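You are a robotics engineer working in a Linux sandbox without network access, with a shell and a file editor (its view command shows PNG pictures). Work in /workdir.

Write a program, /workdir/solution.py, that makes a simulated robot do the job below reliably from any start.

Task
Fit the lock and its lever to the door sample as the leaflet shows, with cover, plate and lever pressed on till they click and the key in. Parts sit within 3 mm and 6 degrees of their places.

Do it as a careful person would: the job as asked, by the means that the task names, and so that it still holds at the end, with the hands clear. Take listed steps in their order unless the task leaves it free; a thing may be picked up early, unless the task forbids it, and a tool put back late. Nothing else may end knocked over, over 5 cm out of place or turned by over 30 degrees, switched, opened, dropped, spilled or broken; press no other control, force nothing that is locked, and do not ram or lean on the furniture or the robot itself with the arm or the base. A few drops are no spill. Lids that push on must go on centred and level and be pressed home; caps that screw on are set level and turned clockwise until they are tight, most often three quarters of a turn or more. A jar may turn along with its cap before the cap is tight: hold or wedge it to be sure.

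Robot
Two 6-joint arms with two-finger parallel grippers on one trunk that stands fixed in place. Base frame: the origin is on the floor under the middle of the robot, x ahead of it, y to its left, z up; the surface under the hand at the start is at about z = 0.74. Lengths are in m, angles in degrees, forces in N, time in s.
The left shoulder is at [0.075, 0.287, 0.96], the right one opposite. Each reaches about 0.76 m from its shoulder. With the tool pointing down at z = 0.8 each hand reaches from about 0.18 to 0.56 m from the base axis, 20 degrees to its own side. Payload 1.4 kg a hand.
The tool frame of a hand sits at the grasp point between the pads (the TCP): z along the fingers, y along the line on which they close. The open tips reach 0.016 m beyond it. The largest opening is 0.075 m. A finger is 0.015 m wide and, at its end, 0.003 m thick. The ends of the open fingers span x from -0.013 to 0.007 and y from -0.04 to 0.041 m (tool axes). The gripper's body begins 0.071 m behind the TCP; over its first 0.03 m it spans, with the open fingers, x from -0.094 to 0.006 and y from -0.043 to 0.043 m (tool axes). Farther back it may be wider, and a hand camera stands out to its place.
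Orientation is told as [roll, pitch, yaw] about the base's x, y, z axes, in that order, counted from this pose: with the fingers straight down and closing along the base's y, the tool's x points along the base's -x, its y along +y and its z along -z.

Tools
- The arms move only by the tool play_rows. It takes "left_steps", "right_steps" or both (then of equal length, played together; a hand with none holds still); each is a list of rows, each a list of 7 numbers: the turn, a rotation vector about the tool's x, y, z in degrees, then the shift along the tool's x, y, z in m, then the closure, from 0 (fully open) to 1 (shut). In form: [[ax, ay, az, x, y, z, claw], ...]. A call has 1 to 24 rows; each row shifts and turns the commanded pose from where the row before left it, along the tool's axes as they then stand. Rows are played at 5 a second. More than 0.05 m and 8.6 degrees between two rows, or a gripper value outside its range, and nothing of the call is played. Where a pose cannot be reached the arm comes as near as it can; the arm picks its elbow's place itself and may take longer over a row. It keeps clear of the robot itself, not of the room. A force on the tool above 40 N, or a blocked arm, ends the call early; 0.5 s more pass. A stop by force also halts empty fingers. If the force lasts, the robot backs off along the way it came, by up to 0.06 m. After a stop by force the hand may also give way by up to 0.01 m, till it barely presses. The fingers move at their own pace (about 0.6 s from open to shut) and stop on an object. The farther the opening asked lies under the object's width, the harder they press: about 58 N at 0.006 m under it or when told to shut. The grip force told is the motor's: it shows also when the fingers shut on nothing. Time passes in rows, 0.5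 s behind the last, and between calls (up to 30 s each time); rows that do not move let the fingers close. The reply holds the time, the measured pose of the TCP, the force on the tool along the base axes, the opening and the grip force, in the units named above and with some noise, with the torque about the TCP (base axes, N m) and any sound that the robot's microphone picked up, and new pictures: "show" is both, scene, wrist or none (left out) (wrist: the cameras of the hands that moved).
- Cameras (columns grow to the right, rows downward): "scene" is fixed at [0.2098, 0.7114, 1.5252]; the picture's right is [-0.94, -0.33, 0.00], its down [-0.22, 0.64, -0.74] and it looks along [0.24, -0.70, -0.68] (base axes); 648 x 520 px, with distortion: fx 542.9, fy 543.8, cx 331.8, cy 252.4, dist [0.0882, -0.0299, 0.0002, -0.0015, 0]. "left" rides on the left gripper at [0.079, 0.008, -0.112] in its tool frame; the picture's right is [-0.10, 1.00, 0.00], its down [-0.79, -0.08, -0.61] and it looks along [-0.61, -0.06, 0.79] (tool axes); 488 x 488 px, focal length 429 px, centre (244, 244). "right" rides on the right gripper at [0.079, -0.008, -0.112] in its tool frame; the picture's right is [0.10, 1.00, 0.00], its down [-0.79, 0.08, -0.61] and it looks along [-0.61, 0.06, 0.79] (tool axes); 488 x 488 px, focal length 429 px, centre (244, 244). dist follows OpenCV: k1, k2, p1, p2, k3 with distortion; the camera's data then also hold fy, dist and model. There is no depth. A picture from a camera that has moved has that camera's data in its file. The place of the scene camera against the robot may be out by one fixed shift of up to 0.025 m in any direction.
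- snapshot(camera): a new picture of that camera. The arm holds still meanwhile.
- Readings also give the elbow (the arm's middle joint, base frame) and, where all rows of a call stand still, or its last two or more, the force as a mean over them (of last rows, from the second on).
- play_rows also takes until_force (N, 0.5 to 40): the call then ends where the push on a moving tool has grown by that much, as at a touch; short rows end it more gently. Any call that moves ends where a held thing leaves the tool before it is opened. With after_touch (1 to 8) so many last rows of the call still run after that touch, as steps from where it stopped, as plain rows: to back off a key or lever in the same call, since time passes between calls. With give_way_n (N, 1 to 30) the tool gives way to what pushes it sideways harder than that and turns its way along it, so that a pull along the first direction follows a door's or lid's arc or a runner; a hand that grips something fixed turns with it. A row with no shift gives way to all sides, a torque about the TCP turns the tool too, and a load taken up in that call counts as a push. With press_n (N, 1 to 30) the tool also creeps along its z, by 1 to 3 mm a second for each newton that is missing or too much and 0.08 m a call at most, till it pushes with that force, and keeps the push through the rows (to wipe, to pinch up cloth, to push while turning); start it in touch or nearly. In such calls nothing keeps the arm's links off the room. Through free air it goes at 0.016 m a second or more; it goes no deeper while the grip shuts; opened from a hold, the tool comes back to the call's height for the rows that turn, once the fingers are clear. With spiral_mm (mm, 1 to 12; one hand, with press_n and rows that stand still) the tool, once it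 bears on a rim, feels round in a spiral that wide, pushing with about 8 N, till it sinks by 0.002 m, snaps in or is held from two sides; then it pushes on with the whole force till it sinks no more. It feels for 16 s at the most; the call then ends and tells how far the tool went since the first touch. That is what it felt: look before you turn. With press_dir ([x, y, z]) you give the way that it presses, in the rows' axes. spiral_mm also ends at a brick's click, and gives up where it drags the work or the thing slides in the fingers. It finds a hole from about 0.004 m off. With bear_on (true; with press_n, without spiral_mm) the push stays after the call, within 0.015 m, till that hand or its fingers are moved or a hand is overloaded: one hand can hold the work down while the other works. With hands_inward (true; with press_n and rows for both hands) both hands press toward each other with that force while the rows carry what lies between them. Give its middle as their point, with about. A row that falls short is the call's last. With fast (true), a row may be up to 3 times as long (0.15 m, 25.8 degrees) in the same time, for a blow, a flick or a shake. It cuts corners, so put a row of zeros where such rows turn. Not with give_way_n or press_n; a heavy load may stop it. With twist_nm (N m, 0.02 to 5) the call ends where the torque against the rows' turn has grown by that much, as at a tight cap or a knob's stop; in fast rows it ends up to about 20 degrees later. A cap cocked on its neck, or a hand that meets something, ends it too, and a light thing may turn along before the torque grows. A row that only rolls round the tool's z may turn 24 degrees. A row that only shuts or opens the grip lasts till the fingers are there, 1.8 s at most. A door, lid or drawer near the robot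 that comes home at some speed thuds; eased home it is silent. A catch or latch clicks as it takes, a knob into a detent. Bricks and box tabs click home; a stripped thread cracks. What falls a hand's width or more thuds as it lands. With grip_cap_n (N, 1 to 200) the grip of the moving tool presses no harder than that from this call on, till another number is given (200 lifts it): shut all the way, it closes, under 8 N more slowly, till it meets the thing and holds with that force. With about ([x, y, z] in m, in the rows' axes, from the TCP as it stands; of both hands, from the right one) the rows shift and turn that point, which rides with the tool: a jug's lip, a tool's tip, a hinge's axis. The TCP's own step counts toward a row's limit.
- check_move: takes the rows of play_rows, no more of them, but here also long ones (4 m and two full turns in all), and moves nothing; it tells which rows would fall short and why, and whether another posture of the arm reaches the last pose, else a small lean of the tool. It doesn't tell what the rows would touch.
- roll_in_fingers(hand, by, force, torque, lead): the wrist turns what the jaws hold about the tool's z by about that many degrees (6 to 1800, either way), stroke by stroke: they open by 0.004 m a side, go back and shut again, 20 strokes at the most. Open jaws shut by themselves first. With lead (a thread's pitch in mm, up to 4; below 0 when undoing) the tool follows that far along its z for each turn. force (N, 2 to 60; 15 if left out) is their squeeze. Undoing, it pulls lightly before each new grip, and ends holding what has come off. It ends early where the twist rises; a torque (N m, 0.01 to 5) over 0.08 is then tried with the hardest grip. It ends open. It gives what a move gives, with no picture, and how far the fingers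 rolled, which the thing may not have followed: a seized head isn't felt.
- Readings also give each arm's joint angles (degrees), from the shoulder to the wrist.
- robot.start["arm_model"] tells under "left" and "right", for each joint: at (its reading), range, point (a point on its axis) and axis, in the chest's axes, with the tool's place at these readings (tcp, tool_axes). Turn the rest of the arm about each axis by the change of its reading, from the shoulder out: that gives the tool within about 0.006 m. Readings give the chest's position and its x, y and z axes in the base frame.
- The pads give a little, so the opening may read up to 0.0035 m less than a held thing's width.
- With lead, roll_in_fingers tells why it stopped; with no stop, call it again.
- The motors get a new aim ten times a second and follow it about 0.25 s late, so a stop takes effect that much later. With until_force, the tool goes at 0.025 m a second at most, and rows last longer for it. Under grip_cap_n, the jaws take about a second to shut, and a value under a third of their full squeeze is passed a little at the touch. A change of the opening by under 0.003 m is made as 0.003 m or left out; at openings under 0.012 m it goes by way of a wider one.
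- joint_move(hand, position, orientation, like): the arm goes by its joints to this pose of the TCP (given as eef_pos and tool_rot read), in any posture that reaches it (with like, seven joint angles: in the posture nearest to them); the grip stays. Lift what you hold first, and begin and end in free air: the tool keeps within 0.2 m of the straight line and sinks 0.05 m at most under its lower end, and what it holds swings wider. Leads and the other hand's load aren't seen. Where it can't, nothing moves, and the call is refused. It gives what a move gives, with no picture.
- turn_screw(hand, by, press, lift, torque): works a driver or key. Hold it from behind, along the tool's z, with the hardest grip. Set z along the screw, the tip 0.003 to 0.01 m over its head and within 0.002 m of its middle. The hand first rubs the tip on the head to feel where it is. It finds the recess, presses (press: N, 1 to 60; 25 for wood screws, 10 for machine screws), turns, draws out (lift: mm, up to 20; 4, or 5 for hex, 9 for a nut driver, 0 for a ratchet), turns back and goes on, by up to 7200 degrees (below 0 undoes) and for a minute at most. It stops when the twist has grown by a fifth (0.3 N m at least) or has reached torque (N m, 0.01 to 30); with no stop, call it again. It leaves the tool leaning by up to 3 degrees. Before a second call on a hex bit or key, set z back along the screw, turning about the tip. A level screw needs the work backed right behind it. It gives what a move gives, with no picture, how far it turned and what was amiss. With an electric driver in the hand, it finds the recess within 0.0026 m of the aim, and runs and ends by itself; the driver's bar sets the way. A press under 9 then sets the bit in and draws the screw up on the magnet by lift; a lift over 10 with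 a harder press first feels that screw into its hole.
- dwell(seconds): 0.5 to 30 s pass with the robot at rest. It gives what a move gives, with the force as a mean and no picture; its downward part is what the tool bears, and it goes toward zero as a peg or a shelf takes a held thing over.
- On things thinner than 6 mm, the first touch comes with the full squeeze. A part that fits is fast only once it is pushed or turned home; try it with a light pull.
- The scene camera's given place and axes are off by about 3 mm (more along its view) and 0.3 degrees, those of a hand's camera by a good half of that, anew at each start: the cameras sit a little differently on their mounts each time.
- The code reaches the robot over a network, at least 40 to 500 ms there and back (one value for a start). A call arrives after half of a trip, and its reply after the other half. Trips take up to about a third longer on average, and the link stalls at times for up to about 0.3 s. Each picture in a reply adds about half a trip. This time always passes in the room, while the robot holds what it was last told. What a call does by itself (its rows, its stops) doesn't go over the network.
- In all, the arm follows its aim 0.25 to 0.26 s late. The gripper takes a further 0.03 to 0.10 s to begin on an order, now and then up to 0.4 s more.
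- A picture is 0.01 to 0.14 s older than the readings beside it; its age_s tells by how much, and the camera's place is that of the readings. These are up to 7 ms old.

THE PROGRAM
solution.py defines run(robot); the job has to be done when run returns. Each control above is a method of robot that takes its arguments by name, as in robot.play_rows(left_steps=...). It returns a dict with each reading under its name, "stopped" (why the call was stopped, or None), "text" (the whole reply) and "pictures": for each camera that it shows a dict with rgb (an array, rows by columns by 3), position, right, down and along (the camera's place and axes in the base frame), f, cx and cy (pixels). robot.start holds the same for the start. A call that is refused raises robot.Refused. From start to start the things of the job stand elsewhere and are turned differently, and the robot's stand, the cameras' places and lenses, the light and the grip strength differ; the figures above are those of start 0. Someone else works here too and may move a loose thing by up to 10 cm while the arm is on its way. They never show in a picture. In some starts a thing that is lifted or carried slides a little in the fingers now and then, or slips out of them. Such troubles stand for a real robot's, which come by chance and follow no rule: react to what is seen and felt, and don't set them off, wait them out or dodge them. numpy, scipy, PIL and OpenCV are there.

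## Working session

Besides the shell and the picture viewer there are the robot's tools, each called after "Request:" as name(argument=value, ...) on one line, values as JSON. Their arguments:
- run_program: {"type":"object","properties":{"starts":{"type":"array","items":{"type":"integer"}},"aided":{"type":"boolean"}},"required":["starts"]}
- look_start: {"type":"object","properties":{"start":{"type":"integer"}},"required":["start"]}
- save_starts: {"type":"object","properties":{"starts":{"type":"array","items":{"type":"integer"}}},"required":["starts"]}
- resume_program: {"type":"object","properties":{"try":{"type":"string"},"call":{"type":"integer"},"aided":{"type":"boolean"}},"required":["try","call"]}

Start 0 reads:
time_s: 0.0
left_eef_pos: [0.2621, 0.0812, 1.0039]
left_tool_rot: [0.0, -0.5, -0.1]
left_force: [0.5, 0.3, -0.4]
left_moment: [0.0, -0.02, 0.01]
left_gripper_width: 0.075
left_gripper_force: 0.0
left_joint angles: [41.8, 12.5, 0.0, 85.2, 82.0, 90.3, 41.7]
left_elbow: [0.117, 0.2492, 1.2179]
right_eef_pos: [0.287, -0.1697, 1.0266]
right_tool_rot: [0.4, 0.1, 0.0]
right_force: [0.0, 0.5, -1.3]
right_moment: [-0.02, 0.0, -0.02]
right_gripper_width: 0.075
right_gripper_force: 0.0
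right_joint angles: [25.5, 6.9, 0.0, 86.6, 86.4, 89.6, 25.4]
right_elbow: [0.107, -0.2781, 1.222]
chest position: [-0.0, -0.0, 0.9599]
chest axes: [[1.0, 0.0, 0.0], [0.0, 1.0, 0.0], [0.0, 0.0, 1.0]]
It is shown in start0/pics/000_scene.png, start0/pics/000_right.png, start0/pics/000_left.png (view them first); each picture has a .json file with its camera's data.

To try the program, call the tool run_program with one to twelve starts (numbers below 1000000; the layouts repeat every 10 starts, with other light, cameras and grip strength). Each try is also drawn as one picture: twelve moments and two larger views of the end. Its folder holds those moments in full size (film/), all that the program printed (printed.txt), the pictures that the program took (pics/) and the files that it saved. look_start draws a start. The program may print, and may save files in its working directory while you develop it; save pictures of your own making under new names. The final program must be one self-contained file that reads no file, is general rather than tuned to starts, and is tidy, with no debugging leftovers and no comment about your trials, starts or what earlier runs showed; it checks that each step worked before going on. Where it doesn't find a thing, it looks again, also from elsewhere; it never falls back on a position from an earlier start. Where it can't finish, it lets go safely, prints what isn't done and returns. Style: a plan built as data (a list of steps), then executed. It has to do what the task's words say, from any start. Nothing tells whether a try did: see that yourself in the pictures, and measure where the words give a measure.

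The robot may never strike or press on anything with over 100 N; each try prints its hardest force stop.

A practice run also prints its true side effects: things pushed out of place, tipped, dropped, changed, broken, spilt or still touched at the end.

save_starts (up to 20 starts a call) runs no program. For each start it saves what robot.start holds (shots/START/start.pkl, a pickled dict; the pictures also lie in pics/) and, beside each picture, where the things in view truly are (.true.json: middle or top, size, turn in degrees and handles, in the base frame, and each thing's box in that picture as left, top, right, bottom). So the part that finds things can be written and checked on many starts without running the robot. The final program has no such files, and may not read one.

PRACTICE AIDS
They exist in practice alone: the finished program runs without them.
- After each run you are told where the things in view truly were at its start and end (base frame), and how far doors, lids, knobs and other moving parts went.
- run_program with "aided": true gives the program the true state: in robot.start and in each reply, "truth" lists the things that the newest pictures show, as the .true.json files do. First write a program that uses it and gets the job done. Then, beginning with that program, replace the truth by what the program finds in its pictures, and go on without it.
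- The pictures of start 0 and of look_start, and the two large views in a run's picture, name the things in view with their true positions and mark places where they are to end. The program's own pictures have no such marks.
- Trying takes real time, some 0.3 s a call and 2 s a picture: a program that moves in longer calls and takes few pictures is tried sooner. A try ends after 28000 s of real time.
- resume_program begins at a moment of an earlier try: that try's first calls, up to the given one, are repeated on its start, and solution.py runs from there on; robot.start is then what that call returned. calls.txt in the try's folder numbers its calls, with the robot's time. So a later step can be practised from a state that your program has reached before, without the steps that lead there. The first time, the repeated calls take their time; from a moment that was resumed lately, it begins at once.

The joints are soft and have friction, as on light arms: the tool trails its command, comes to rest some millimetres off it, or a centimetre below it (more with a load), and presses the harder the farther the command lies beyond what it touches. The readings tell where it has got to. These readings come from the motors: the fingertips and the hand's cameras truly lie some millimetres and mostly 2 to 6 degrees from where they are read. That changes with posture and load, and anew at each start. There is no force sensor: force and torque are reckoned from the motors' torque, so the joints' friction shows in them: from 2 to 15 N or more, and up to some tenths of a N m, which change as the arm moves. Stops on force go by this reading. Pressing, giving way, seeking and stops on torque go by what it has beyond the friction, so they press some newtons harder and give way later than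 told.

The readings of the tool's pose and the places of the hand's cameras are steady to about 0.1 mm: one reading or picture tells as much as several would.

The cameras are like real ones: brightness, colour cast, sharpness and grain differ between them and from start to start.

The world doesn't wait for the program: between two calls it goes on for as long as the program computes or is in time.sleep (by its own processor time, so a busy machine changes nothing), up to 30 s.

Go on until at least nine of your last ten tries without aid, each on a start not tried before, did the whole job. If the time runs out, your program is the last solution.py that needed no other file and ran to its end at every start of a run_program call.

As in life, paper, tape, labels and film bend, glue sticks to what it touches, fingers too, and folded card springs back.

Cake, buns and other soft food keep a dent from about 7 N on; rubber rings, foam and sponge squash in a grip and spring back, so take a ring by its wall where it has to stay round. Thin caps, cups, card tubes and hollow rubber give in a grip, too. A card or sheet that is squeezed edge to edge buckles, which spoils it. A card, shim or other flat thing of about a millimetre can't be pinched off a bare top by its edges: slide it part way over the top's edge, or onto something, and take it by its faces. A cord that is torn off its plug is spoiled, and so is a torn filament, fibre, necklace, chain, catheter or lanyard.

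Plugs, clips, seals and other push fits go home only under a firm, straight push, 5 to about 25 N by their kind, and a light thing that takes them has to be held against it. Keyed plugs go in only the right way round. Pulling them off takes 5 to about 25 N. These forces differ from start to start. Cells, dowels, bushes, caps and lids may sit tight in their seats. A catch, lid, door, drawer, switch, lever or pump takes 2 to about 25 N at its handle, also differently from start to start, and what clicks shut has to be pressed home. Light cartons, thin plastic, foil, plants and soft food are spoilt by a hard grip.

```bash
cd /workdir; ls -laR . | head -50; cat start0/pics/*.json; nproc; free -g; python3 -c "import cv2,scipy,numpy;print(cv2.__version__,scipy.__version__,numpy.__version__)"
```

```text
.:
total 16
drwxr-xr-x  4 agent agent 4096 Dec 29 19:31 .
drwxr-xr-x 22 root  root  4096 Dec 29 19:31 ..
drwxr-xr-x  2 agent agent 4096 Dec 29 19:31 pics
drwxr-xr-x  3 agent agent 4096 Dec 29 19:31 start0

./pics:
total 8
drwxr-xr-x 2 agent agent 4096 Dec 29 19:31 .
drwxr-xr-x 4 agent agent 4096 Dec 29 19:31 ..

./start0:
total 12
drwxr-xr-x 3 agent agent 4096 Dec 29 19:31 .
drwxr-xr-x 4 agent agent 4096 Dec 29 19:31 ..
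drwxr-xr-x 2 agent agent 4096 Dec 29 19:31 pics

./start0/pics:
total 1080
drwxr-xr-x 2 agent agent   4096 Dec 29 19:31 .
drwxr-xr-x 3 agent agent   4096 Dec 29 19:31 ..
-rw-r--r-- 1 agent agent    197 Jan  1  1970 000_left.json
-rw-r--r-- 1 agent agent 283558 Jan  1  1970 000_left.png
-rw-r--r-- 1 agent agent    197 Jan  1  1970 000_right.json
-rw-r--r-- 1 agent agent 267303 Jan  1  1970 000_right.png
-rw-r--r-- 1 agent agent    278 Jan  1  1970 000_scene.json
-rw-r--r-- 1 agent agent 527819 Jan  1  1970 000_scene.png
{"position": [0.1813, 0.0888, 1.1145], "right": [0.0992, 0.995, 0.0009], "down": [0.7821, -0.0785, 0.6182], "along": [0.6152, -0.0607, -0.786], "f": 429.2, "cx": 244.0, "cy": 244.0, "age_s": 0.029}{"position": [0.2077, -0.1789, 1.1392], "right": [-0.0977, 0.9952, 0.0071], "down": [0.788, 0.073, 0.6114], "along": [0.6079, 0.0652, -0.7913], "f": 429.2, "cx": 244.0, "cy": 244.0, "age_s": 0.055}{"position": [0.2098, 0.7114, 1.5252], "right": [-0.9438, -0.3305, 0.0], "down": [-0.2234, 0.6378, -0.7371], "along": [0.2436, -0.6957, -0.6758], "f": 542.9, "cx": 331.8, "cy": 252.4, "fy": 543.8, "dist": [0.0882, -0.0299, 0.0002, -0.0015, 0], "model": "radial", "age_s": 0.077}2
               total        used        free      shared  buff/cache   available
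Mem:               3           0           3           0           0           3
Swap:              0           0           0
4.12.0 1.16.1 2.3.5
```

View /workdir/start0/pics/000_scene.png

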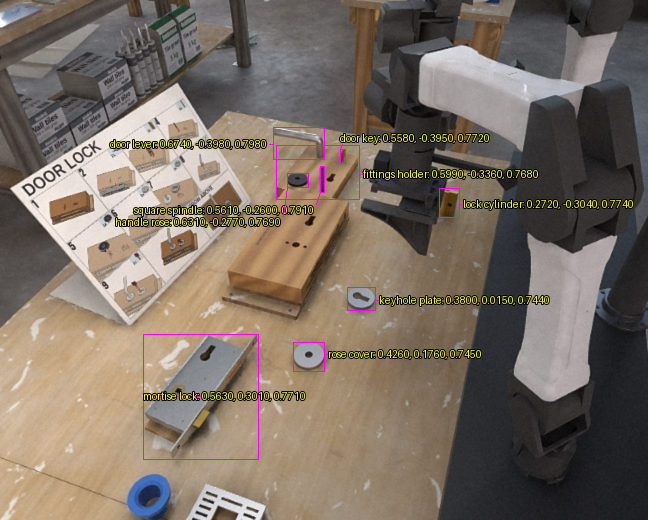

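View /workdir/start0/pics/000_right.png

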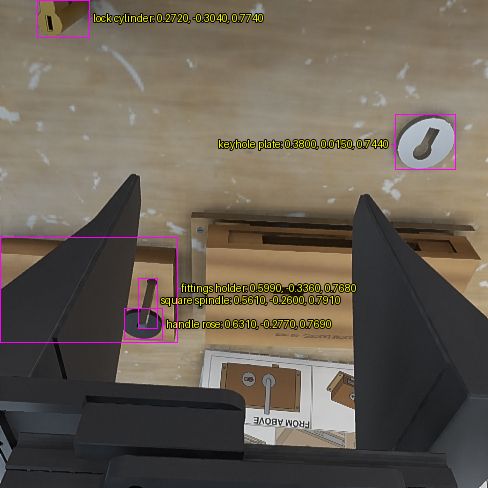

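View /workdir/start0/pics/000_left.png

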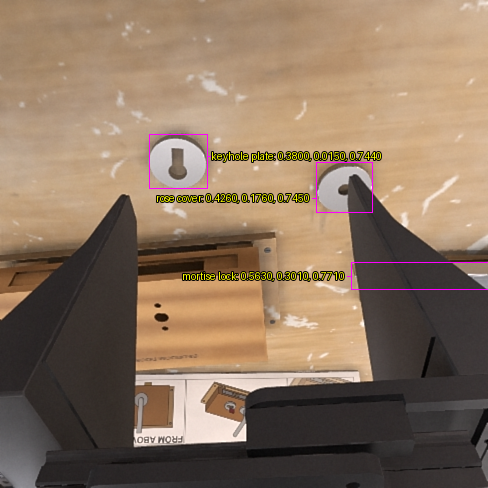

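Request:
save_starts(starts=[0,1,2,3,4,5,6,7,8,9,10,11,12,13,14,15,16,17,18,19])

```text
shots/0: start.pkl, pics/000_scene.true.json, pics/000_right.true.json, pics/000_left.true.json
shots/1: start.pkl, pics/000_scene.true.json, pics/000_right.true.json, pics/000_left.true.json
shots/2: start.pkl, pics/000_scene.true.json, pics/000_right.true.json, pics/000_left.true.json
shots/3: start.pkl, pics/000_scene.true.json, pics/000_right.true.json, pics/000_left.true.json
shots/4: start.pkl, pics/000_scene.true.json, pics/000_right.true.json, pics/000_left.true.json
shots/5: start.pkl, pics/000_scene.true.json, pics/000_right.true.json, pics/000_left.true.json
shots/6: start.pkl, pics/000_scene.true.json, pics/000_right.true.json, pics/000_left.true.json
shots/7: start.pkl, pics/000_scene.true.json, pics/000_right.true.json, pics/000_left.true.json
shots/8: start.pkl, pics/000_scene.true.json, pics/000_right.true.json, pics/000_left.true.json
shots/9: start.pkl, pics/000_scene.true.json, pics/000_right.true.json, pics/000_left.true.json
shots/10: start.pkl, pics/000_scene.true.json, pics/000_right.true.json, pics/000_left.true.json
shots/11: start.pkl, pics/000_scene.true.json, pics/000_right.true.json, pics/000_left.true.json
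shots/12: start.pkl, pics/000_scene.true.json, pics/000_right.true.json, pics/000_left.true.json
shots/13: start.pkl, pics/000_scene.true.json, pics/000_right.true.json, pics/000_left.true.json
shots/14: start.pkl, pics/000_scene.true.json, pics/000_right.true.json, pics/000_left.true.json
shots/15: start.pkl, pics/000_scene.true.json, pics/000_right.true.json, pics/000_left.true.json
shots/16: start.pkl, pics/000_scene.true.json, pics/000_right.true.json, pics/000_left.true.json
shots/17: start.pkl, pics/000_scene.true.json, pics/000_right.true.json, pics/000_left.true.json
shots/18: start.pkl, pics/000_scene.true.json, pics/000_right.true.json, pics/000_left.true.json
shots/19: start.pkl, pics/000_scene.true.json, pics/000_right.true.json, pics/000_left.true.json
```

```bash
cd /workdir; ls -R shots/0; cat shots/0/pics/000_scene.true.json; python3 -c "
import pickle
s=pickle.load(open('shots/0/start.pkl','rb'))
for k,v in s.items():
    if k=='pictures':
        for c,p in v.items(): print(c,{a:(b if a!='rgb' else b.shape) for a,b in p.items()})
    else: print(k,v)
"
```

```text
shots/0:
pics
start.pkl

shots/0/pics:
000_left.json
000_left.png
000_left.true.json
000_right.json
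000_right.png
000_right.true.json
000_scene.json
000_scene.png
000_scene.true.json
{"time_s": 0.0, "things": [{"name": "mortise lock", "centre": [0.563, 0.301, 0.771], "size": [0.235, 0.091, 0.02], "yaw": -96.0, "tilt": 0, "foot_top_z": [0.761, 0.781], "box": [143, 334, 258, 459]}, {"name": "lock cylinder", "centre": [0.272, -0.304, 0.774], "size": [0.033, 0.017, 0.068], "yaw": 177.0, "tilt": 0, "foot_top_z": [0.74, 0.808], "box": [439, 188, 459, 217]}, {"name": "square spindle", "centre": [0.561, -0.26, 0.791], "size": [0.008, 0.008, 0.092], "yaw": -92.0, "tilt": 0, "foot_top_z": [0.745, 0.837], "box": [320, 166, 324, 192]}, {"name": "handle rose", "centre": [0.631, -0.277, 0.769], "size": [0.05, 0.05, 0.018], "yaw": -92.0, "tilt": 0, "foot_top_z": [0.76, 0.778], "box": [287, 173, 308, 187]}, {"name": "door key", "centre": [0.558, -0.395, 0.772], "size": [0.025, 0.006, 0.056], "yaw": -92.0, "tilt": 0, "foot_top_z": [0.744, 0.8], "box": [340, 149, 345, 163]}, {"name": "rose cover", "centre": [0.426, 0.176, 0.745], "size": [0.054, 0.054, 0.009], "yaw": -34.0, "tilt": 0, "foot_top_z": [0.74, 0.749], "box": [293, 342, 324, 371]}, {"name": "keyhole plate", "centre": [0.38, 0.015, 0.744], "size": [0.054, 0.054, 0.009], "yaw": 170.0, "tilt": 0, "foot_top_z": [0.74, 0.749], "box": [347, 287, 375, 310]}, {"name": "door lever", "centre": [0.674, -0.398, 0.798], "size": [0.019, 0.132, 0.06], "yaw": -92.0, "tilt": 2, "foot_top_z": [0.766, 0.83], "box": [273, 127, 324, 159]}, {"name": "fittings holder", "centre": [0.599, -0.336, 0.768], "size": [0.2, 0.14, 0.056], "yaw": -92.0, "tilt": 0, "foot_top_z": [0.74, 0.796], "box": [276, 145, 359, 199]}]}stopped None
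text time_s: 0.0
left_eef_pos: [0.2621, 0.0812, 1.0039]
left_tool_rot: [0.0, -0.5, -0.1]
left_force: [0.5, 0.3, -0.4]
left_moment: [0.0, -0.02, 0.01]
left_gripper_width: 0.075
left_gripper_force: 0.0
left_joint angles: [41.8, 12.5, 0.0, 85.2, 82.0, 90.3, 41.7]
left_elbow: [0.117, 0.2492, 1.2179]
right_eef_pos: [0.287, -0.1697, 1.0266]
right_tool_rot: [0.4, 0.1, 0.0]
right_force: [0.0, 0.5, -1.3]
right_moment: [-0.02, 0.0, -0.02]
right_gripper_width: 0.075
right_gripper_force: 0.0
right_joint angles: [25.5, 6.9, 0.0, 86.6, 86.4, 89.6, 25.4]
right_elbow: [0.107, -0.2781, 1.222]
chest position: [-0.0, -0.0, 0.9599]
chest axes: [[1.0, 0.0, 0.0], [0.0, 1.0, 0.0], [0.0, 0.0, 1.0]]
time_s 0.0
left_eef_pos [0.2621, 0.0812, 1.0039]
left_tool_rot [0.0, -0.5, -0.1]
left_force [0.5, 0.3, -0.4]
left_moment [0.0, -0.02, 0.01]
left_gripper_width 0.075
left_gripper_force 0.0
left_joint angles [41.8, 12.5, 0.0, 85.2, 82.0, 90.3, 41.7]
left_elbow [0.117, 0.2492, 1.2179]
right_eef_pos [0.287, -0.1697, 1.0266]
right_tool_rot [0.4, 0.1, 0.0]
right_force [0.0, 0.5, -1.3]
right_moment [-0.02, 0.0, -0.02]
right_gripper_width 0.075
right_gripper_force 0.0
right_joint angles [25.5, 6.9, 0.0, 86.6, 86.4, 89.6, 25.4]
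right_elbow [0.107, -0.2781, 1.222]
chest position [-0.0, -0.0, 0.9599]
chest axes [[1.0, 0.0, 0.0], [0.0, 1.0, 0.0], [0.0, 0.0, 1.0]]
scene {'position': array([0.2098, 0.7114, 1.5252]), 'right': array([-0.9438, -0.3305,  0.    ]), 'down': array([-0.2234,  0.6378, -0.7371]), 'along': array([ 0.2436, -0.6957, -0.6758]), 'f': 542.9, 'cx': 331.8, 'cy': 252.4, 'fy': 543.8, 'dist': array([ 0.0882, -0.0299,  0.0002, -0.0015,  0.    ]), 'model': 'radial', 'age_s': 0.077, 'rgb': (520, 648, 3)}
right {'position': array([ 0.2077, -0.1789,  1.1392]), 'right': array([-0.0977,  0.9952,  0.0071]), 'down': array([0.788 , 0.073 , 0.6114]), 'along': array([ 0.6079,  0.0652, -0.7913]), 'f': 429.2, 'cx': 244.0, 'cy': 244.0, 'age_s': 0.055, 'rgb': (488, 488, 3)}
left {'position': array([0.1813, 0.0888, 1.1145]), 'right': array([9.92e-02, 9.95e-01, 9.00e-04]), 'down': array([ 0.7821, -0.0785,  0.6182]), 'along': array([ 0.6152, -0.0607, -0.786 ]), 'f': 429.2, 'cx': 244.0, 'cy': 244.0, 'age_s': 0.029, 'rgb': (488, 488, 3)}
arm_model {'left': {'at': [41.81, 12.45, 0.0, 85.18, 81.99, 90.32, 41.75], 'range': [[-148.0, 173.0], [-88.0, 118.0], [0.0, 0.0], [2.0, 175.0], [-88.0, 88.0], [2.0, 178.0], [-118.0, 118.0]], 'point': [[0.06, 0.3, -0.0409], [0.0749, 0.2866, 0.0], [0.0749, 0.2866, 0.0], [0.1173, 0.2487, 0.2578], [0.3043, 0.0815, 0.2847], [0.3341, 0.0549, 0.211], [0.305, 0.0812, 0.1754]], 'axis': [[0.0, 0.0, -1.0], [0.6666, 0.7454, 0.0], [0.0, 0.0, 0.0], [0.6666, 0.7454, 0.0], [0.6666, 0.7454, 0.0], [0.7454, -0.6666, 0.0066], [-0.0087, 0.0002, 1.0]], 'slides': [False, False, False, False, False, False, False], 'tcp': [0.2621, 0.0812, 0.044], 'tool_axes': [[-1.0, 0.001, -0.0087], [0.001, 1.0, -0.0002], [0.0087, -0.0002, -1.0]]}, 'right': {'at': [25.47, 6.9, 0.0, 86.6, 86.37, 89.62, 25.42], 'range':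 [[-148.0, 173.0], [-88.0, 118.0], [0.0, 0.0], [2.0, 175.0], [-88.0, 88.0], [2.0, 178.0], [-118.0, 118.0]], 'point': [[0.06, -0.3, -0.0409], [0.078, -0.2914, 0.0], [0.078, -0.2914, 0.0], [0.1067, -0.2777, 0.2621], [0.3308, -0.171, 0.307], [0.3666, -0.154, 0.2331], [0.3309, -0.1707, 0.1977]], 'axis': [[0.0, 0.0, 1.0], [-0.43, 0.9028, 0.0], [0.0, 0.0, 0.0], [-0.43, 0.9028, 0.0], [-0.43, 0.9028, 0.0], [-0.9028, -0.43, -0.0022], [-0.0009, 0.0069, -1.0]], 'slides': [False, False, False, False, False, False, False], 'tcp': [0.2868, -0.1698, 0.0667], 'tool_axes': [[-1.0, -0.0008, 0.0009], [-0.0008, 1.0, 0.0069], [-0.0009, 0.0069, -1.0]]}}
```

Request:
look_start(start=1)

```text
time_s: 0.0
left_eef_pos: [0.2635, 0.0701, 0.984]
left_tool_rot: [-0.6, 0.0, -0.2]
left_force: [0.3, 0.9, -0.1]
left_moment: [0.0, -0.01, -0.04]
left_gripper_width: 0.075
left_gripper_force: 0.0
left_joint angles: [42.7, 14.0, 0.0, 87.9, 77.6, 89.5, 42.5]
left_elbow: [0.1219, 0.243, 1.2161]
right_eef_pos: [0.2352, -0.494, 1.0304]
right_tool_rot: [-1.2, -0.1, -0.2]
right_force: [0.2, -0.2, -0.2]
right_moment: [-0.05, 0.0, -0.01]
right_gripper_width: 0.075
right_gripper_force: 0.0
right_joint angles: [-41.0, 4.7, 0.0, 88.1, 86.3, 90.9, -40.8]
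right_elbow: [0.091, -0.3269, 1.223]
chest position: [-0.0003, 0.0, 0.9598]
chest axes: [[1.0, 0.0, 0.0], [0.0, 1.0, 0.0], [0.0, 0.0, 1.0]]
pictures: runs/002_start1/pics/000_scene.png, runs/002_start1/pics/000_right.png, runs/002_start1/pics/000_left.png
```

```bash
cd /workdir; mkdir -p tmp; cat > mont.py <<'E'
import sys,cv2,numpy as np
def mont(files,out,cols=3,scale=1.0,labels=None):
    ims=[cv2.imread(f) if isinstance(f,str) else f for f in files]
    ims=[cv2.resize(i,None,fx=scale,fy=scale,interpolation=cv2.INTER_CUBIC if scale>1 else cv2.INTER_AREA) for i in ims]
    h=max(i.shape[0] for i in ims);w=max(i.shape[1] for i in ims)
    rows=(len(ims)+cols-1)//cols
    M=np.zeros((rows*h,cols*w,3),np.uint8)
    for k,i in enumerate(ims):
        M[k//cols*h:k//cols*h+i.shape[0],k%cols*w:k%cols*w+i.shape[1]]=i
        t=labels[k] if labels else (files[k][-24:] if isinstance(files[k],str) else str(k))
        cv2.putText(M,t,(k%cols*w+3,k//cols*h+14),0,0.45,(0,255,255),1)
    cv2.imwrite(out,M)
if __name__=='__main__':
    mont(sys.argv[4:],sys.argv[1],int(sys.argv[2]),float(sys.argv[3]))
E
python3 mont.py tmp/a.png 3 1 shots/{1,2,3,4,5,6}/pics/000_scene.png;python3 mont.py tmp/b.png 3 1 shots/{7,8,9,10,11,12}/pics/000_scene.png
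python3 -c "
import json
for s in range(20):
    d={}
    for c in ['scene','left','right']:
        for t in json.load(open(f'shots/{s}/pics/000_{c}.true.json'))['things']: d[t['name']]=t
    if s<11:
      print(s)
      for k,t in d.items(): print('  ',k,t['centre'],t['size'],t['yaw'],t['tilt'],t['foot_top_z'])
"
```

```text
0
   mortise lock [0.563, 0.301, 0.771] [0.235, 0.091, 0.02] -96.0 0 [0.761, 0.781]
   lock cylinder [0.272, -0.304, 0.774] [0.033, 0.017, 0.068] 177.0 0 [0.74, 0.808]
   square spindle [0.561, -0.26, 0.791] [0.008, 0.008, 0.092] -92.0 0 [0.745, 0.837]
   handle rose [0.631, -0.277, 0.769] [0.05, 0.05, 0.018] -92.0 0 [0.76, 0.778]
   door key [0.558, -0.395, 0.772] [0.025, 0.006, 0.056] -92.0 0 [0.744, 0.8]
   rose cover [0.426, 0.176, 0.745] [0.054, 0.054, 0.009] -34.0 0 [0.74, 0.749]
   keyhole plate [0.38, 0.015, 0.744] [0.054, 0.054, 0.009] 170.0 0 [0.74, 0.749]
   door lever [0.674, -0.398, 0.798] [0.019, 0.132, 0.06] -92.0 2 [0.766, 0.83]
   fittings holder [0.599, -0.336, 0.768] [0.2, 0.14, 0.056] -92.0 0 [0.74, 0.796]
1
   mortise lock [0.623, 0.281, 0.771] [0.235, 0.091, 0.02] -62.0 0 [0.761, 0.781]
   lock cylinder [0.251, -0.301, 0.774] [0.033, 0.017, 0.068] -180.0 0 [0.74, 0.808]
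   square spindle [0.43, -0.368, 0.791] [0.008, 0.008, 0.092] -65.0 0 [0.745, 0.837]
   handle rose [0.5, -0.352, 0.769] [0.05, 0.05, 0.018] -65.0 0 [0.76, 0.778]
   door key [0.487, -0.49, 0.772] [0.025, 0.006, 0.056] -65.0 0 [0.744, 0.8]
   rose cover [0.338, -0.006, 0.745] [0.054, 0.054, 0.009] 15.0 0 [0.74, 0.749]
   keyhole plate [0.376, 0.243, 0.744] [0.054, 0.054, 0.009] 157.0 0 [0.74, 0.749]
   door lever [0.593, -0.441, 0.798] [0.019, 0.132, 0.06] -65.0 2 [0.766, 0.83]
   fittings holder [0.498, -0.419, 0.768] [0.2, 0.14, 0.056] -65.0 0 [0.74, 0.796]
2
   mortise lock [0.456, 0.195, 0.771] [0.235, 0.091, 0.02] -84.0 0 [0.761, 0.781]
   lock cylinder [0.672, -0.51, 0.774] [0.033, 0.017, 0.068] 144.0 0 [0.74, 0.808]
   square spindle [0.379, -0.382, 0.791] [0.008, 0.008, 0.092] -72.0 0 [0.745, 0.837]
   handle rose [0.45, -0.374, 0.769] [0.05, 0.05, 0.018] -72.0 0 [0.76, 0.778]
   door key [0.421, -0.51, 0.772] [0.025, 0.006, 0.056] -72.0 0 [0.744, 0.8]
   rose cover [0.571, 0.201, 0.745] [0.054, 0.054, 0.009] -119.0 0 [0.74, 0.749]
   keyhole plate [0.354, -0.073, 0.744] [0.054, 0.054, 0.009] 92.0 0 [0.74, 0.749]
   door lever [0.532, -0.473, 0.798] [0.019, 0.132, 0.06] -72.0 2 [0.766, 0.83]
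   drain grate [0.431, 0.435, 0.76] [0.094, 0.094, 0.005] -90.0 0 [0.758, 0.763]
   grate rest [0.431, 0.435, 0.749] [0.08, 0.07, 0.018] -90.0 0 [0.74, 0.758]
   fittings holder [0.44, -0.44, 0.768] [0.2, 0.14, 0.056] -72.0 0 [0.74, 0.796]
   drain frame [0.435, 0.565, 0.76] [0.105, 0.105, 0.04] -90.0 0 [0.74, 0.78]
   dip tube [0.535, 0.432, 0.761] [0.055, 0.055, 0.042] -90.0 0 [0.74, 0.782]
   lock rest [0.466, 0.196, 0.752] [0.18, 0.072, 0.024] -84.0 0 [0.74, 0.764]
   hair sieve [0.542, 0.597, 0.746] [0.054, 0.054, 0.012] -90.0 0 [0.74, 0.752]
3
   mortise lock [0.61, 0.215, 0.771] [0.235, 0.091, 0.02] -94.0 0 [0.761, 0.781]
   lock cylinder [0.596, -0.238, 0.774] [0.033, 0.017, 0.068] -128.0 0 [0.74, 0.808]
   square spindle [0.437, -0.283, 0.791] [0.008, 0.008, 0.092] -88.0 0 [0.745, 0.837]
   handle rose [0.507, -0.295, 0.769] [0.05, 0.05, 0.018] -88.0 0 [0.76, 0.778]
   door key [0.441, -0.418, 0.772] [0.025, 0.006, 0.056] -88.0 0 [0.744, 0.8]
   rose cover [0.458, 0.278, 0.745] [0.054, 0.054, 0.009] 146.0 0 [0.74, 0.749]
   keyhole plate [0.344, -0.101, 0.744] [0.054, 0.054, 0.009] -118.0 0 [0.74, 0.749]
   door lever [0.558, -0.414, 0.798] [0.019, 0.132, 0.06] -88.0 2 [0.766, 0.83]
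   fittings holder [0.479, -0.356, 0.768] [0.2, 0.14, 0.056] -88.0 0 [0.74, 0.796]
4
   mortise lock [0.532, 0.235, 0.771] [0.235, 0.091, 0.02] -80.0 0 [0.761, 0.781]
   lock cylinder [0.661, -0.349, 0.774] [0.033, 0.017, 0.068] -145.0 0 [0.74, 0.808]
   square spindle [0.398, -0.302, 0.791] [0.008, 0.008, 0.092] -100.0 0 [0.745, 0.837]
   handle rose [0.464, -0.329, 0.769] [0.05, 0.05, 0.018] -100.0 0 [0.76, 0.778]
   door key [0.375, -0.436, 0.772] [0.025, 0.006, 0.056] -100.0 0 [0.744, 0.8]
   rose cover [0.4, 0.372, 0.745] [0.054, 0.054, 0.009] -54.0 0 [0.74, 0.749]
   keyhole plate [0.396, 0.229, 0.744] [0.054, 0.054, 0.009] -138.0 0 [0.74, 0.749]
   door lever [0.49, -0.455, 0.798] [0.019, 0.132, 0.06] -100.0 2 [0.766, 0.83]
   fittings holder [0.425, -0.383, 0.768] [0.2, 0.14, 0.056] -100.0 0 [0.74, 0.796]
   lock rest [0.542, 0.236, 0.752] [0.18, 0.072, 0.024] -80.0 0 [0.74, 0.764]
5
   mortise lock [0.653, 0.222, 0.771] [0.235, 0.091, 0.02] -105.0 0 [0.761, 0.781]
   lock cylinder [0.393, -0.405, 0.774] [0.033, 0.017, 0.068] 8.0 0 [0.74, 0.808]
   square spindle [0.496, -0.378, 0.791] [0.008, 0.008, 0.092] -69.0 0 [0.745, 0.837]
   handle rose [0.567, -0.366, 0.769] [0.05, 0.05, 0.018] -69.0 0 [0.76, 0.778]
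   door key [0.545, -0.504, 0.772] [0.025, 0.006, 0.056] -69.0 0 [0.744, 0.8]
   rose cover [0.465, 0.17, 0.745] [0.054, 0.054, 0.009] -71.0 0 [0.74, 0.749]
   keyhole plate [0.365, 0.09, 0.744] [0.054, 0.054, 0.009] -72.0 0 [0.74, 0.749]
   door lever [0.654, -0.461, 0.798] [0.019, 0.132, 0.06] -69.0 2 [0.766, 0.83]
   fittings holder [0.561, -0.433, 0.768] [0.2, 0.14, 0.056] -69.0 0 [0.74, 0.796]
6
   mortise lock [0.589, 0.288, 0.771] [0.235, 0.091, 0.02] -108.0 0 [0.761, 0.781]
   lock cylinder [0.559, -0.255, 0.774] [0.033, 0.017, 0.068] 136.0 0 [0.74, 0.808]
   square spindle [0.29, -0.372, 0.791] [0.008, 0.008, 0.092] -62.0 0 [0.745, 0.837]
   handle rose [0.359, -0.352, 0.769] [0.05, 0.05, 0.018] -62.0 0 [0.76, 0.778]
   door key [0.354, -0.491, 0.772] [0.025, 0.006, 0.056] -62.0 0 [0.744, 0.8]
   rose cover [0.39, 0.169, 0.745] [0.054, 0.054, 0.009] -144.0 0 [0.74, 0.749]
   keyhole plate [0.293, -0.012, 0.744] [0.054, 0.054, 0.009] -53.0 0 [0.74, 0.749]
   door lever [0.457, -0.436, 0.798] [0.019, 0.132, 0.06] -62.0 2 [0.766, 0.83]
   fittings holder [0.361, -0.419, 0.768] [0.2, 0.14, 0.056] -62.0 0 [0.74, 0.796]
7
   mortise lock [0.597, 0.229, 0.771] [0.235, 0.091, 0.02] -115.0 0 [0.761, 0.781]
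   lock cylinder [0.347, -0.343, 0.774] [0.033, 0.017, 0.068] -41.0 0 [0.74, 0.808]
   square spindle [0.46, -0.303, 0.791] [0.008, 0.008, 0.092] -93.0 0 [0.745, 0.837]
   handle rose [0.529, -0.322, 0.769] [0.05, 0.05, 0.018] -93.0 0 [0.76, 0.778]
   rose cover [0.411, -0.081, 0.745] [0.054, 0.054, 0.009] 86.0 0 [0.74, 0.749]
   keyhole plate [0.449, 0.173, 0.744] [0.054, 0.054, 0.009] -23.0 0 [0.74, 0.749]
   door lever [0.57, -0.444, 0.798] [0.019, 0.132, 0.06] -93.0 2 [0.766, 0.83]
   fittings holder [0.496, -0.38, 0.768] [0.2, 0.14, 0.056] -93.0 0 [0.74, 0.796]
   lock rest [0.605, 0.225, 0.752] [0.18, 0.072, 0.024] -115.0 0 [0.74, 0.764]
8
   mortise lock [0.615, 0.307, 0.771] [0.235, 0.091, 0.02] -64.0 0 [0.761, 0.781]
   lock cylinder [0.403, -0.002, 0.774] [0.033, 0.017, 0.068] -40.0 0 [0.74, 0.808]
   square spindle [0.405, -0.216, 0.791] [0.008, 0.008, 0.092] -98.0 0 [0.745, 0.837]
   handle rose [0.473, -0.24, 0.769] [0.05, 0.05, 0.018] -98.0 0 [0.76, 0.778]
   door key [0.387, -0.35, 0.772] [0.025, 0.006, 0.056] -98.0 0 [0.744, 0.8]
   rose cover [0.47, 0.435, 0.745] [0.054, 0.054, 0.009] 52.0 0 [0.74, 0.749]
   keyhole plate [0.403, 0.068, 0.744] [0.054, 0.054, 0.009] -110.0 0 [0.74, 0.749]
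   door lever [0.503, -0.366, 0.798] [0.019, 0.132, 0.06] -98.0 2 [0.766, 0.83]
   drain grate [0.481, 0.535, 0.76] [0.094, 0.094, 0.005] -90.0 0 [0.758, 0.763]
   grate rest [0.481, 0.535, 0.749] [0.08, 0.07, 0.018] -90.0 0 [0.74, 0.758]
   fittings holder [0.435, -0.296, 0.768] [0.2, 0.14, 0.056] -98.0 0 [0.74, 0.796]
   drain frame [0.485, 0.665, 0.76] [0.105, 0.105, 0.04] -90.0 0 [0.74, 0.78]
   dip tube [0.585, 0.532, 0.761] [0.055, 0.055, 0.042] -90.0 0 [0.74, 0.782]
   trap cup [0.592, 0.615, 0.772] [0.055, 0.055, 0.065] -90.0 0 [0.74, 0.805]
   lock rest [0.624, 0.311, 0.752] [0.18, 0.072, 0.024] -64.0 0 [0.74, 0.764]
9
   mortise lock [0.617, 0.296, 0.771] [0.235, 0.091, 0.02] -73.0 0 [0.761, 0.781]
   lock cylinder [0.466, -0.273, 0.774] [0.033, 0.017, 0.068] 47.0 0 [0.74, 0.808]
   square spindle [0.42, -0.342, 0.791] [0.008, 0.008, 0.092] -94.0 0 [0.745, 0.837]
   handle rose [0.489, -0.362, 0.769] [0.05, 0.05, 0.018] -94.0 0 [0.76, 0.778]
   door key [0.411, -0.476, 0.772] [0.025, 0.006, 0.056] -94.0 0 [0.744, 0.8]
   rose cover [0.346, 0.144, 0.745] [0.054, 0.054, 0.009] -120.0 0 [0.74, 0.749]
   keyhole plate [0.362, 0.005, 0.744] [0.054, 0.054, 0.009] -51.0 0 [0.74, 0.749]
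   door lever [0.527, -0.485, 0.798] [0.019, 0.132, 0.06] -94.0 2 [0.766, 0.83]
   fittings holder [0.455, -0.419, 0.768] [0.2, 0.14, 0.056] -94.0 0 [0.74, 0.796]
10
   mortise lock [0.563, 0.301, 0.771] [0.235, 0.091, 0.02] -96.0 0 [0.761, 0.781]
   lock cylinder [0.272, -0.304, 0.774] [0.033, 0.017, 0.068] 177.0 0 [0.74, 0.808]
   square spindle [0.561, -0.26, 0.791] [0.008, 0.008, 0.092] -92.0 0 [0.745, 0.837]
   handle rose [0.631, -0.277, 0.769] [0.05, 0.05, 0.018] -92.0 0 [0.76, 0.778]
   door key [0.558, -0.395, 0.772] [0.025, 0.006, 0.056] -92.0 0 [0.744, 0.8]
   rose cover [0.426, 0.176, 0.745] [0.054, 0.054, 0.009] -34.0 0 [0.74, 0.749]
   keyhole plate [0.38, 0.015, 0.744] [0.054, 0.054, 0.009] 170.0 0 [0.74, 0.749]
   door lever [0.674, -0.398, 0.798] [0.019, 0.132, 0.06] -92.0 2 [0.766, 0.83]
   drain grate [0.431, 0.485, 0.76] [0.094, 0.094, 0.005] -90.0 0 [0.758, 0.763]
   grate rest [0.431, 0.485, 0.749] [0.08, 0.07, 0.018] -90.0 0 [0.74, 0.758]
   drain frame [0.435, 0.615, 0.76] [0.105, 0.105, 0.04] -90.0 0 [0.74, 0.78]
   dip tube [0.535, 0.482, 0.761] [0.055, 0.055, 0.042] -90.0 0 [0.74, 0.782]
   fittings holder [0.599, -0.336, 0.768] [0.2, 0.14, 0.056] -92.0 0 [0.74, 0.796]
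   trap cup [0.542, 0.565, 0.772] [0.055, 0.055, 0.065] -90.0 0 [0.74, 0.805]
   lock rest [0.573, 0.3, 0.752] [0.18, 0.072, 0.024] -96.0 0 [0.74, 0.764]
   lip seal [0.425, 0.737, 0.746] [0.08, 0.08, 0.012] -90.0 0 [0.74, 0.752]
```

View /workdir/tmp/a.png

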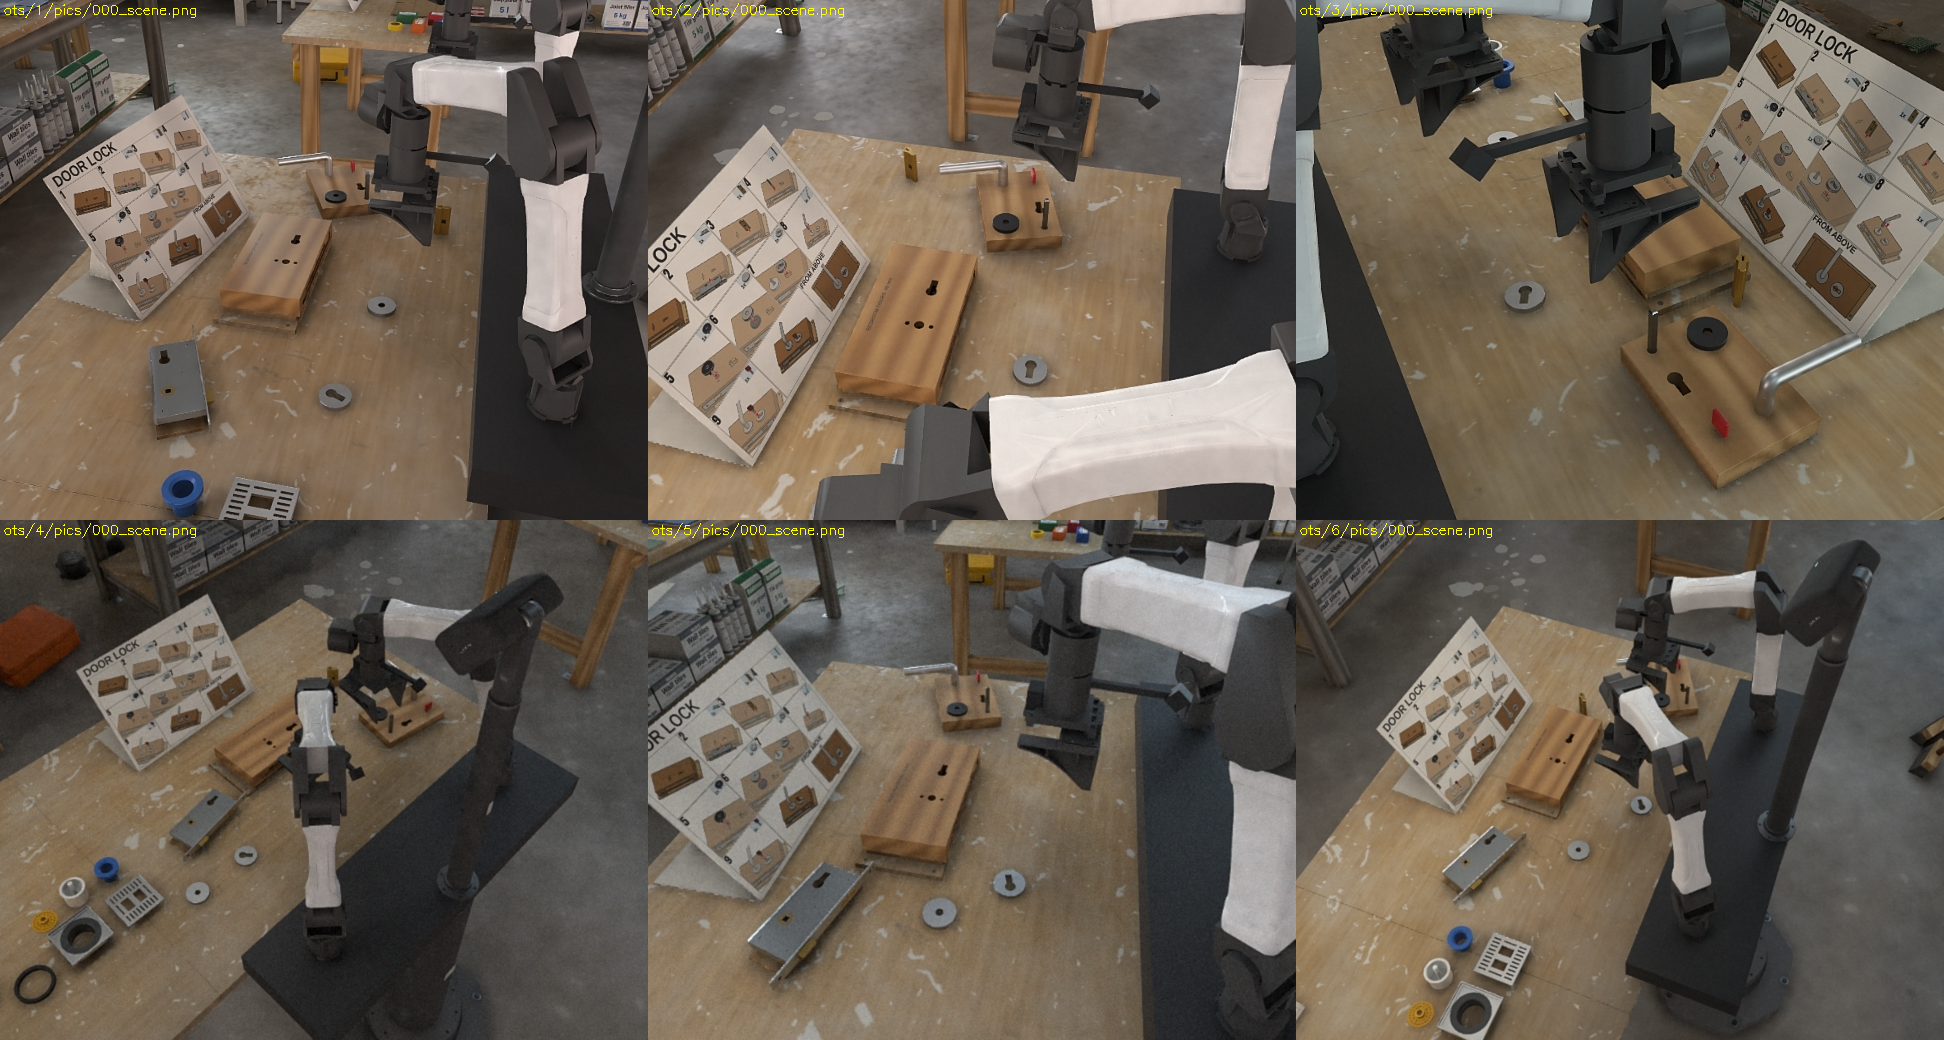

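View /workdir/tmp/b.png

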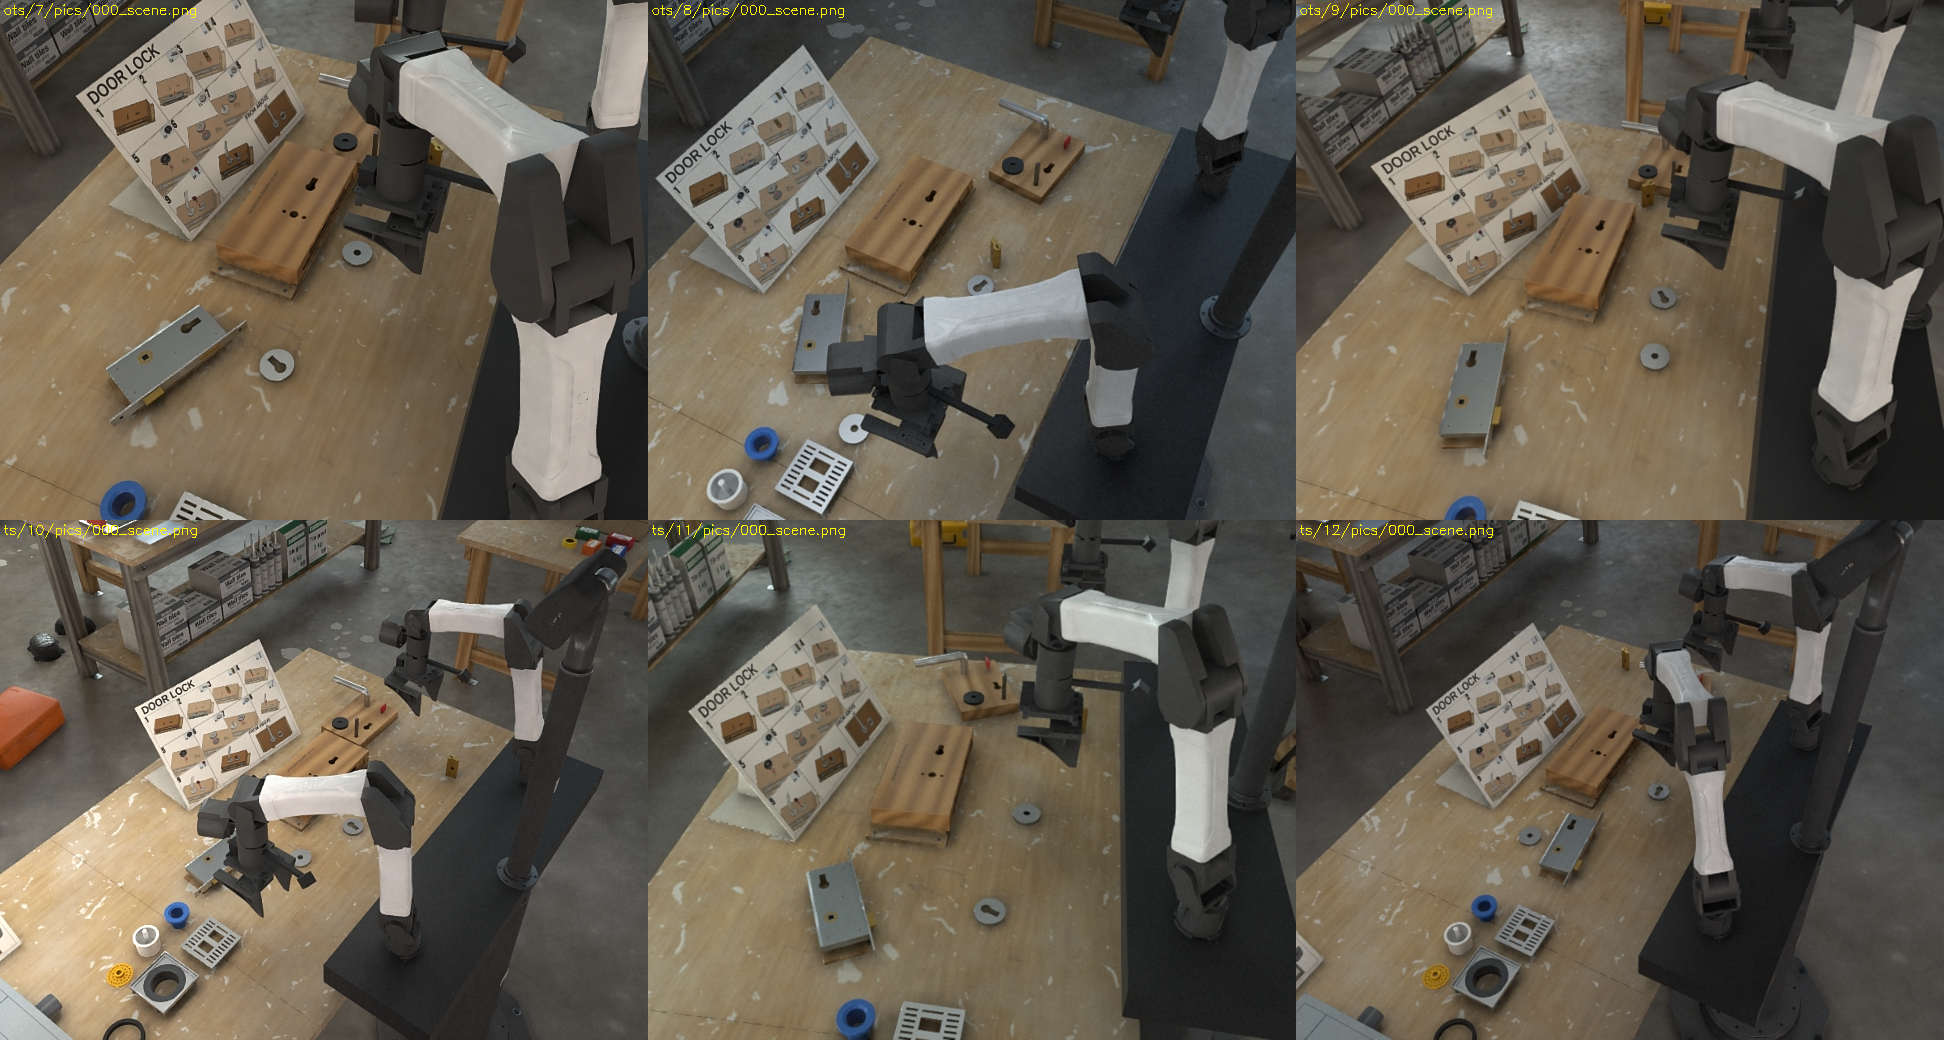

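```bash
cd /workdir; cat > solution.py <<'E'
import numpy as np, cv2
def run(robot):
    def mv(h,p,o):
        try:
            r=robot.joint_move(hand=h,position=p,orientation=o)
            print(r['text'])
            s=robot.snapshot(camera=h)
            print(s.keys(), s['text'], s.get('truth'))
        except robot.Refused as e:
            print('refused',p,o,e)
    print(robot.start['truth'])
    mv('right',[0.3,-0.4,1.05],[0,0,0])
    for y in (0.1,0.0,-0.1):
        mv('left',[0.56,y,1.04],[0,-35,0])
        mv('left',[0.6,y,0.98],[0,-45,0])
    mv('left',[0.56,0.0,0.9],[0,0,0])
    mv('left',[0.6,0.0,0.9],[0,20,0])
    mv('left',[0.42,0.0,0.86],[0,-40,0])
    mv('left',[0.58,0.3,0.9],[0,0,0])
    mv('left',[0.48,0.3,0.86],[0,-30,0])
    mv('right',[0.58,-0.33,0.93],[0,0,0])
    mv('right',[0.52,-0.33,0.9],[0,-30,0])
    mv('right',[0.28,-0.3,0.87],[0,0,0])
E
```

```text
(no output)
```

Request:
run_program(starts=[0], aided=true)

```text
start 0: the program ran to its end; ended at 11 s after 20 calls; force stops 0; side effects: none; picture: runs/003_start0/film.png
truly, at the start (base frame, m): mortise lock middle [0.563, 0.301, 0.771], turned -96.0 degrees; lock cylinder middle [0.272, -0.304, 0.774], turned 177.0 degrees; square spindle middle [0.561, -0.26, 0.791], turned -92.0 degrees; handle rose middle [0.631, -0.277, 0.769], turned -92.0 degrees; door key middle [0.558, -0.395, 0.772], turned -92.0 degrees; rose cover middle [0.426, 0.176, 0.745], turned -34.0 degrees; keyhole plate middle [0.38, 0.015, 0.744], turned 170.0 degrees; door lever middle [0.674, -0.398, 0.798], turned -92.0 degrees; fittings holder middle [0.599, -0.336, 0.768], turned -92.0 degrees
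truly, at the end (base frame, m): mortise lock middle [0.563, 0.301, 0.771], turned -96.0 degrees; lock cylinder middle [0.272, -0.304, 0.774], turned 177.0 degrees; square spindle middle [0.561, -0.26, 0.791], turned -92.0 degrees; handle rose middle [0.631, -0.277, 0.769], turned -92.0 degrees; door key middle [0.558, -0.395, 0.772], turned -92.0 degrees; rose cover middle [0.426, 0.176, 0.745], turned -34.0 degrees; keyhole plate middle [0.38, 0.015, 0.744], turned 170.0 degrees; door lever middle [0.674, -0.398, 0.798], turned -92.0 degrees; lock rest middle [0.573, 0.3, 0.752], turned -96.0 degrees; dip tube middle [0.535, 0.482, 0.761], turned -90.0 degrees; drain grate middle [0.431, 0.485, 0.76], turned -90.0 degrees; grate rest middle [0.431, 0.485, 0.749], turned -90.0 degrees; fittings holder middle [0.599, -0.336, 0.768], turned -92.0 degrees
]
left_moment: [0.01, -0.03, 0.06]
left_gripper_width: 0.075
left_gripper_force: 0.0
left_joint angles: [-0.1, 21.4, 0.0, 110.1, 18.6, 90.1, -0.1]
left_elbow: [0.1761, 0.3001, 1.2058]
right_eef_pos: [0.2798, -0.3001, 0.8706]
right_tool_rot: [0.3, 0.5, -0.1]
right_force: [3.4, -0.5, 0.6]
right_moment: [0.02, 0.03, -0.01]
right_gripper_width: 0.075
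right_gripper_force: 0.0
right_joint angles: [-0.2, 4.4, 0.0, 125.9, 50.2, 89.7, -0.1]
right_elbow: [0.0999, -0.2998, 1.2229]
chest position: [-0.0001, -0.0, 0.9599]
chest axes: [[1.0, 0.0, 0.0], [0.0, 1.0, 0.0], [0.0, 0.0, 1.0]]
dict_keys(['stopped', 'text', 'taken', 'truth', 'pictures']) taken [{'name': 'mortise lock', 'centre': [0.563, 0.301, 0.771], 'size': [0.235, 0.091, 0.02], 'yaw': -96.0, 'tilt': 0, 'foot_top_z': [0.761, 0.781]}, {'name': 'lock cylinder', 'centre': [0.272, -0.304, 0.774], 'size': [0.033, 0.017, 0.068], 'yaw': 177.0, 'tilt': 0, 'foot_top_z': [0.74, 0.808]}, {'name': 'square spindle', 'centre': [0.561, -0.26, 0.791], 'size': [0.008, 0.008, 0.092], 'yaw': -92.0, 'tilt': 0, 'foot_top_z': [0.745, 0.837]}, {'name': 'handle rose', 'centre': [0.631, -0.277, 0.769], 'size': [0.05, 0.05, 0.018], 'yaw': -92.0, 'tilt': 0, 'foot_top_z': [0.76, 0.778]}, {'name': 'door key', 'centre': [0.558, -0.395, 0.772], 'size': [0.025, 0.006, 0.056], 'yaw': -92.0, 'tilt': 0, 'foot_top_z': [0.744, 0.8]}, {'name': 'rose cover', 'centre': [0.426, 0.176, 0.745], 'size': [0.054, 0.054, 0.009], 'yaw': -34.0, 'tilt': 0, 'foot_top_z': [0.74, 0.749]}, {'name': 'keyhole plate', 'centre': [0.38, 0.015, 0.744], 'size': [0.054, 0.054, 0.009], 'yaw': 170.0, 'tilt': 0, 'foot_top_z': [0.74, 0.749]}, {'name': 'door lever', 'centre': [0.674, -0.398, 0.798], 'size': [0.019, 0.132, 0.06], 'yaw': -92.0, 'tilt': 2, 'foot_top_z': [0.766, 0.83]}, {'name': 'lock rest', 'centre': [0.573, 0.3, 0.752], 'size': [0.18, 0.072, 0.024], 'yaw': -96.0, 'tilt': 0, 'foot_top_z': [0.74, 0.764]}, {'name': 'dip tube', 'centre': [0.535, 0.482, 0.761], 'size': [0.055, 0.055, 0.042], 'yaw': -90.0, 'tilt': 0, 'foot_top_z': [0.74, 0.782]}, {'name': 'drain grate', 'centre': [0.431, 0.485, 0.76], 'size': [0.094, 0.094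, 0.005], 'yaw': -90.0, 'tilt': 0, 'foot_top_z': [0.758, 0.763]}, {'name': 'grate rest', 'centre': [0.431, 0.485, 0.749], 'size': [0.08, 0.07, 0.018], 'yaw': -90.0, 'tilt': 0, 'foot_top_z': [0.74, 0.758]}, {'name': 'fittings holder', 'centre': [0.599, -0.336, 0.768], 'size': [0.2, 0.14, 0.056], 'yaw': -92.0, 'tilt': 0, 'foot_top_z': [0.74, 0.796]}]
```

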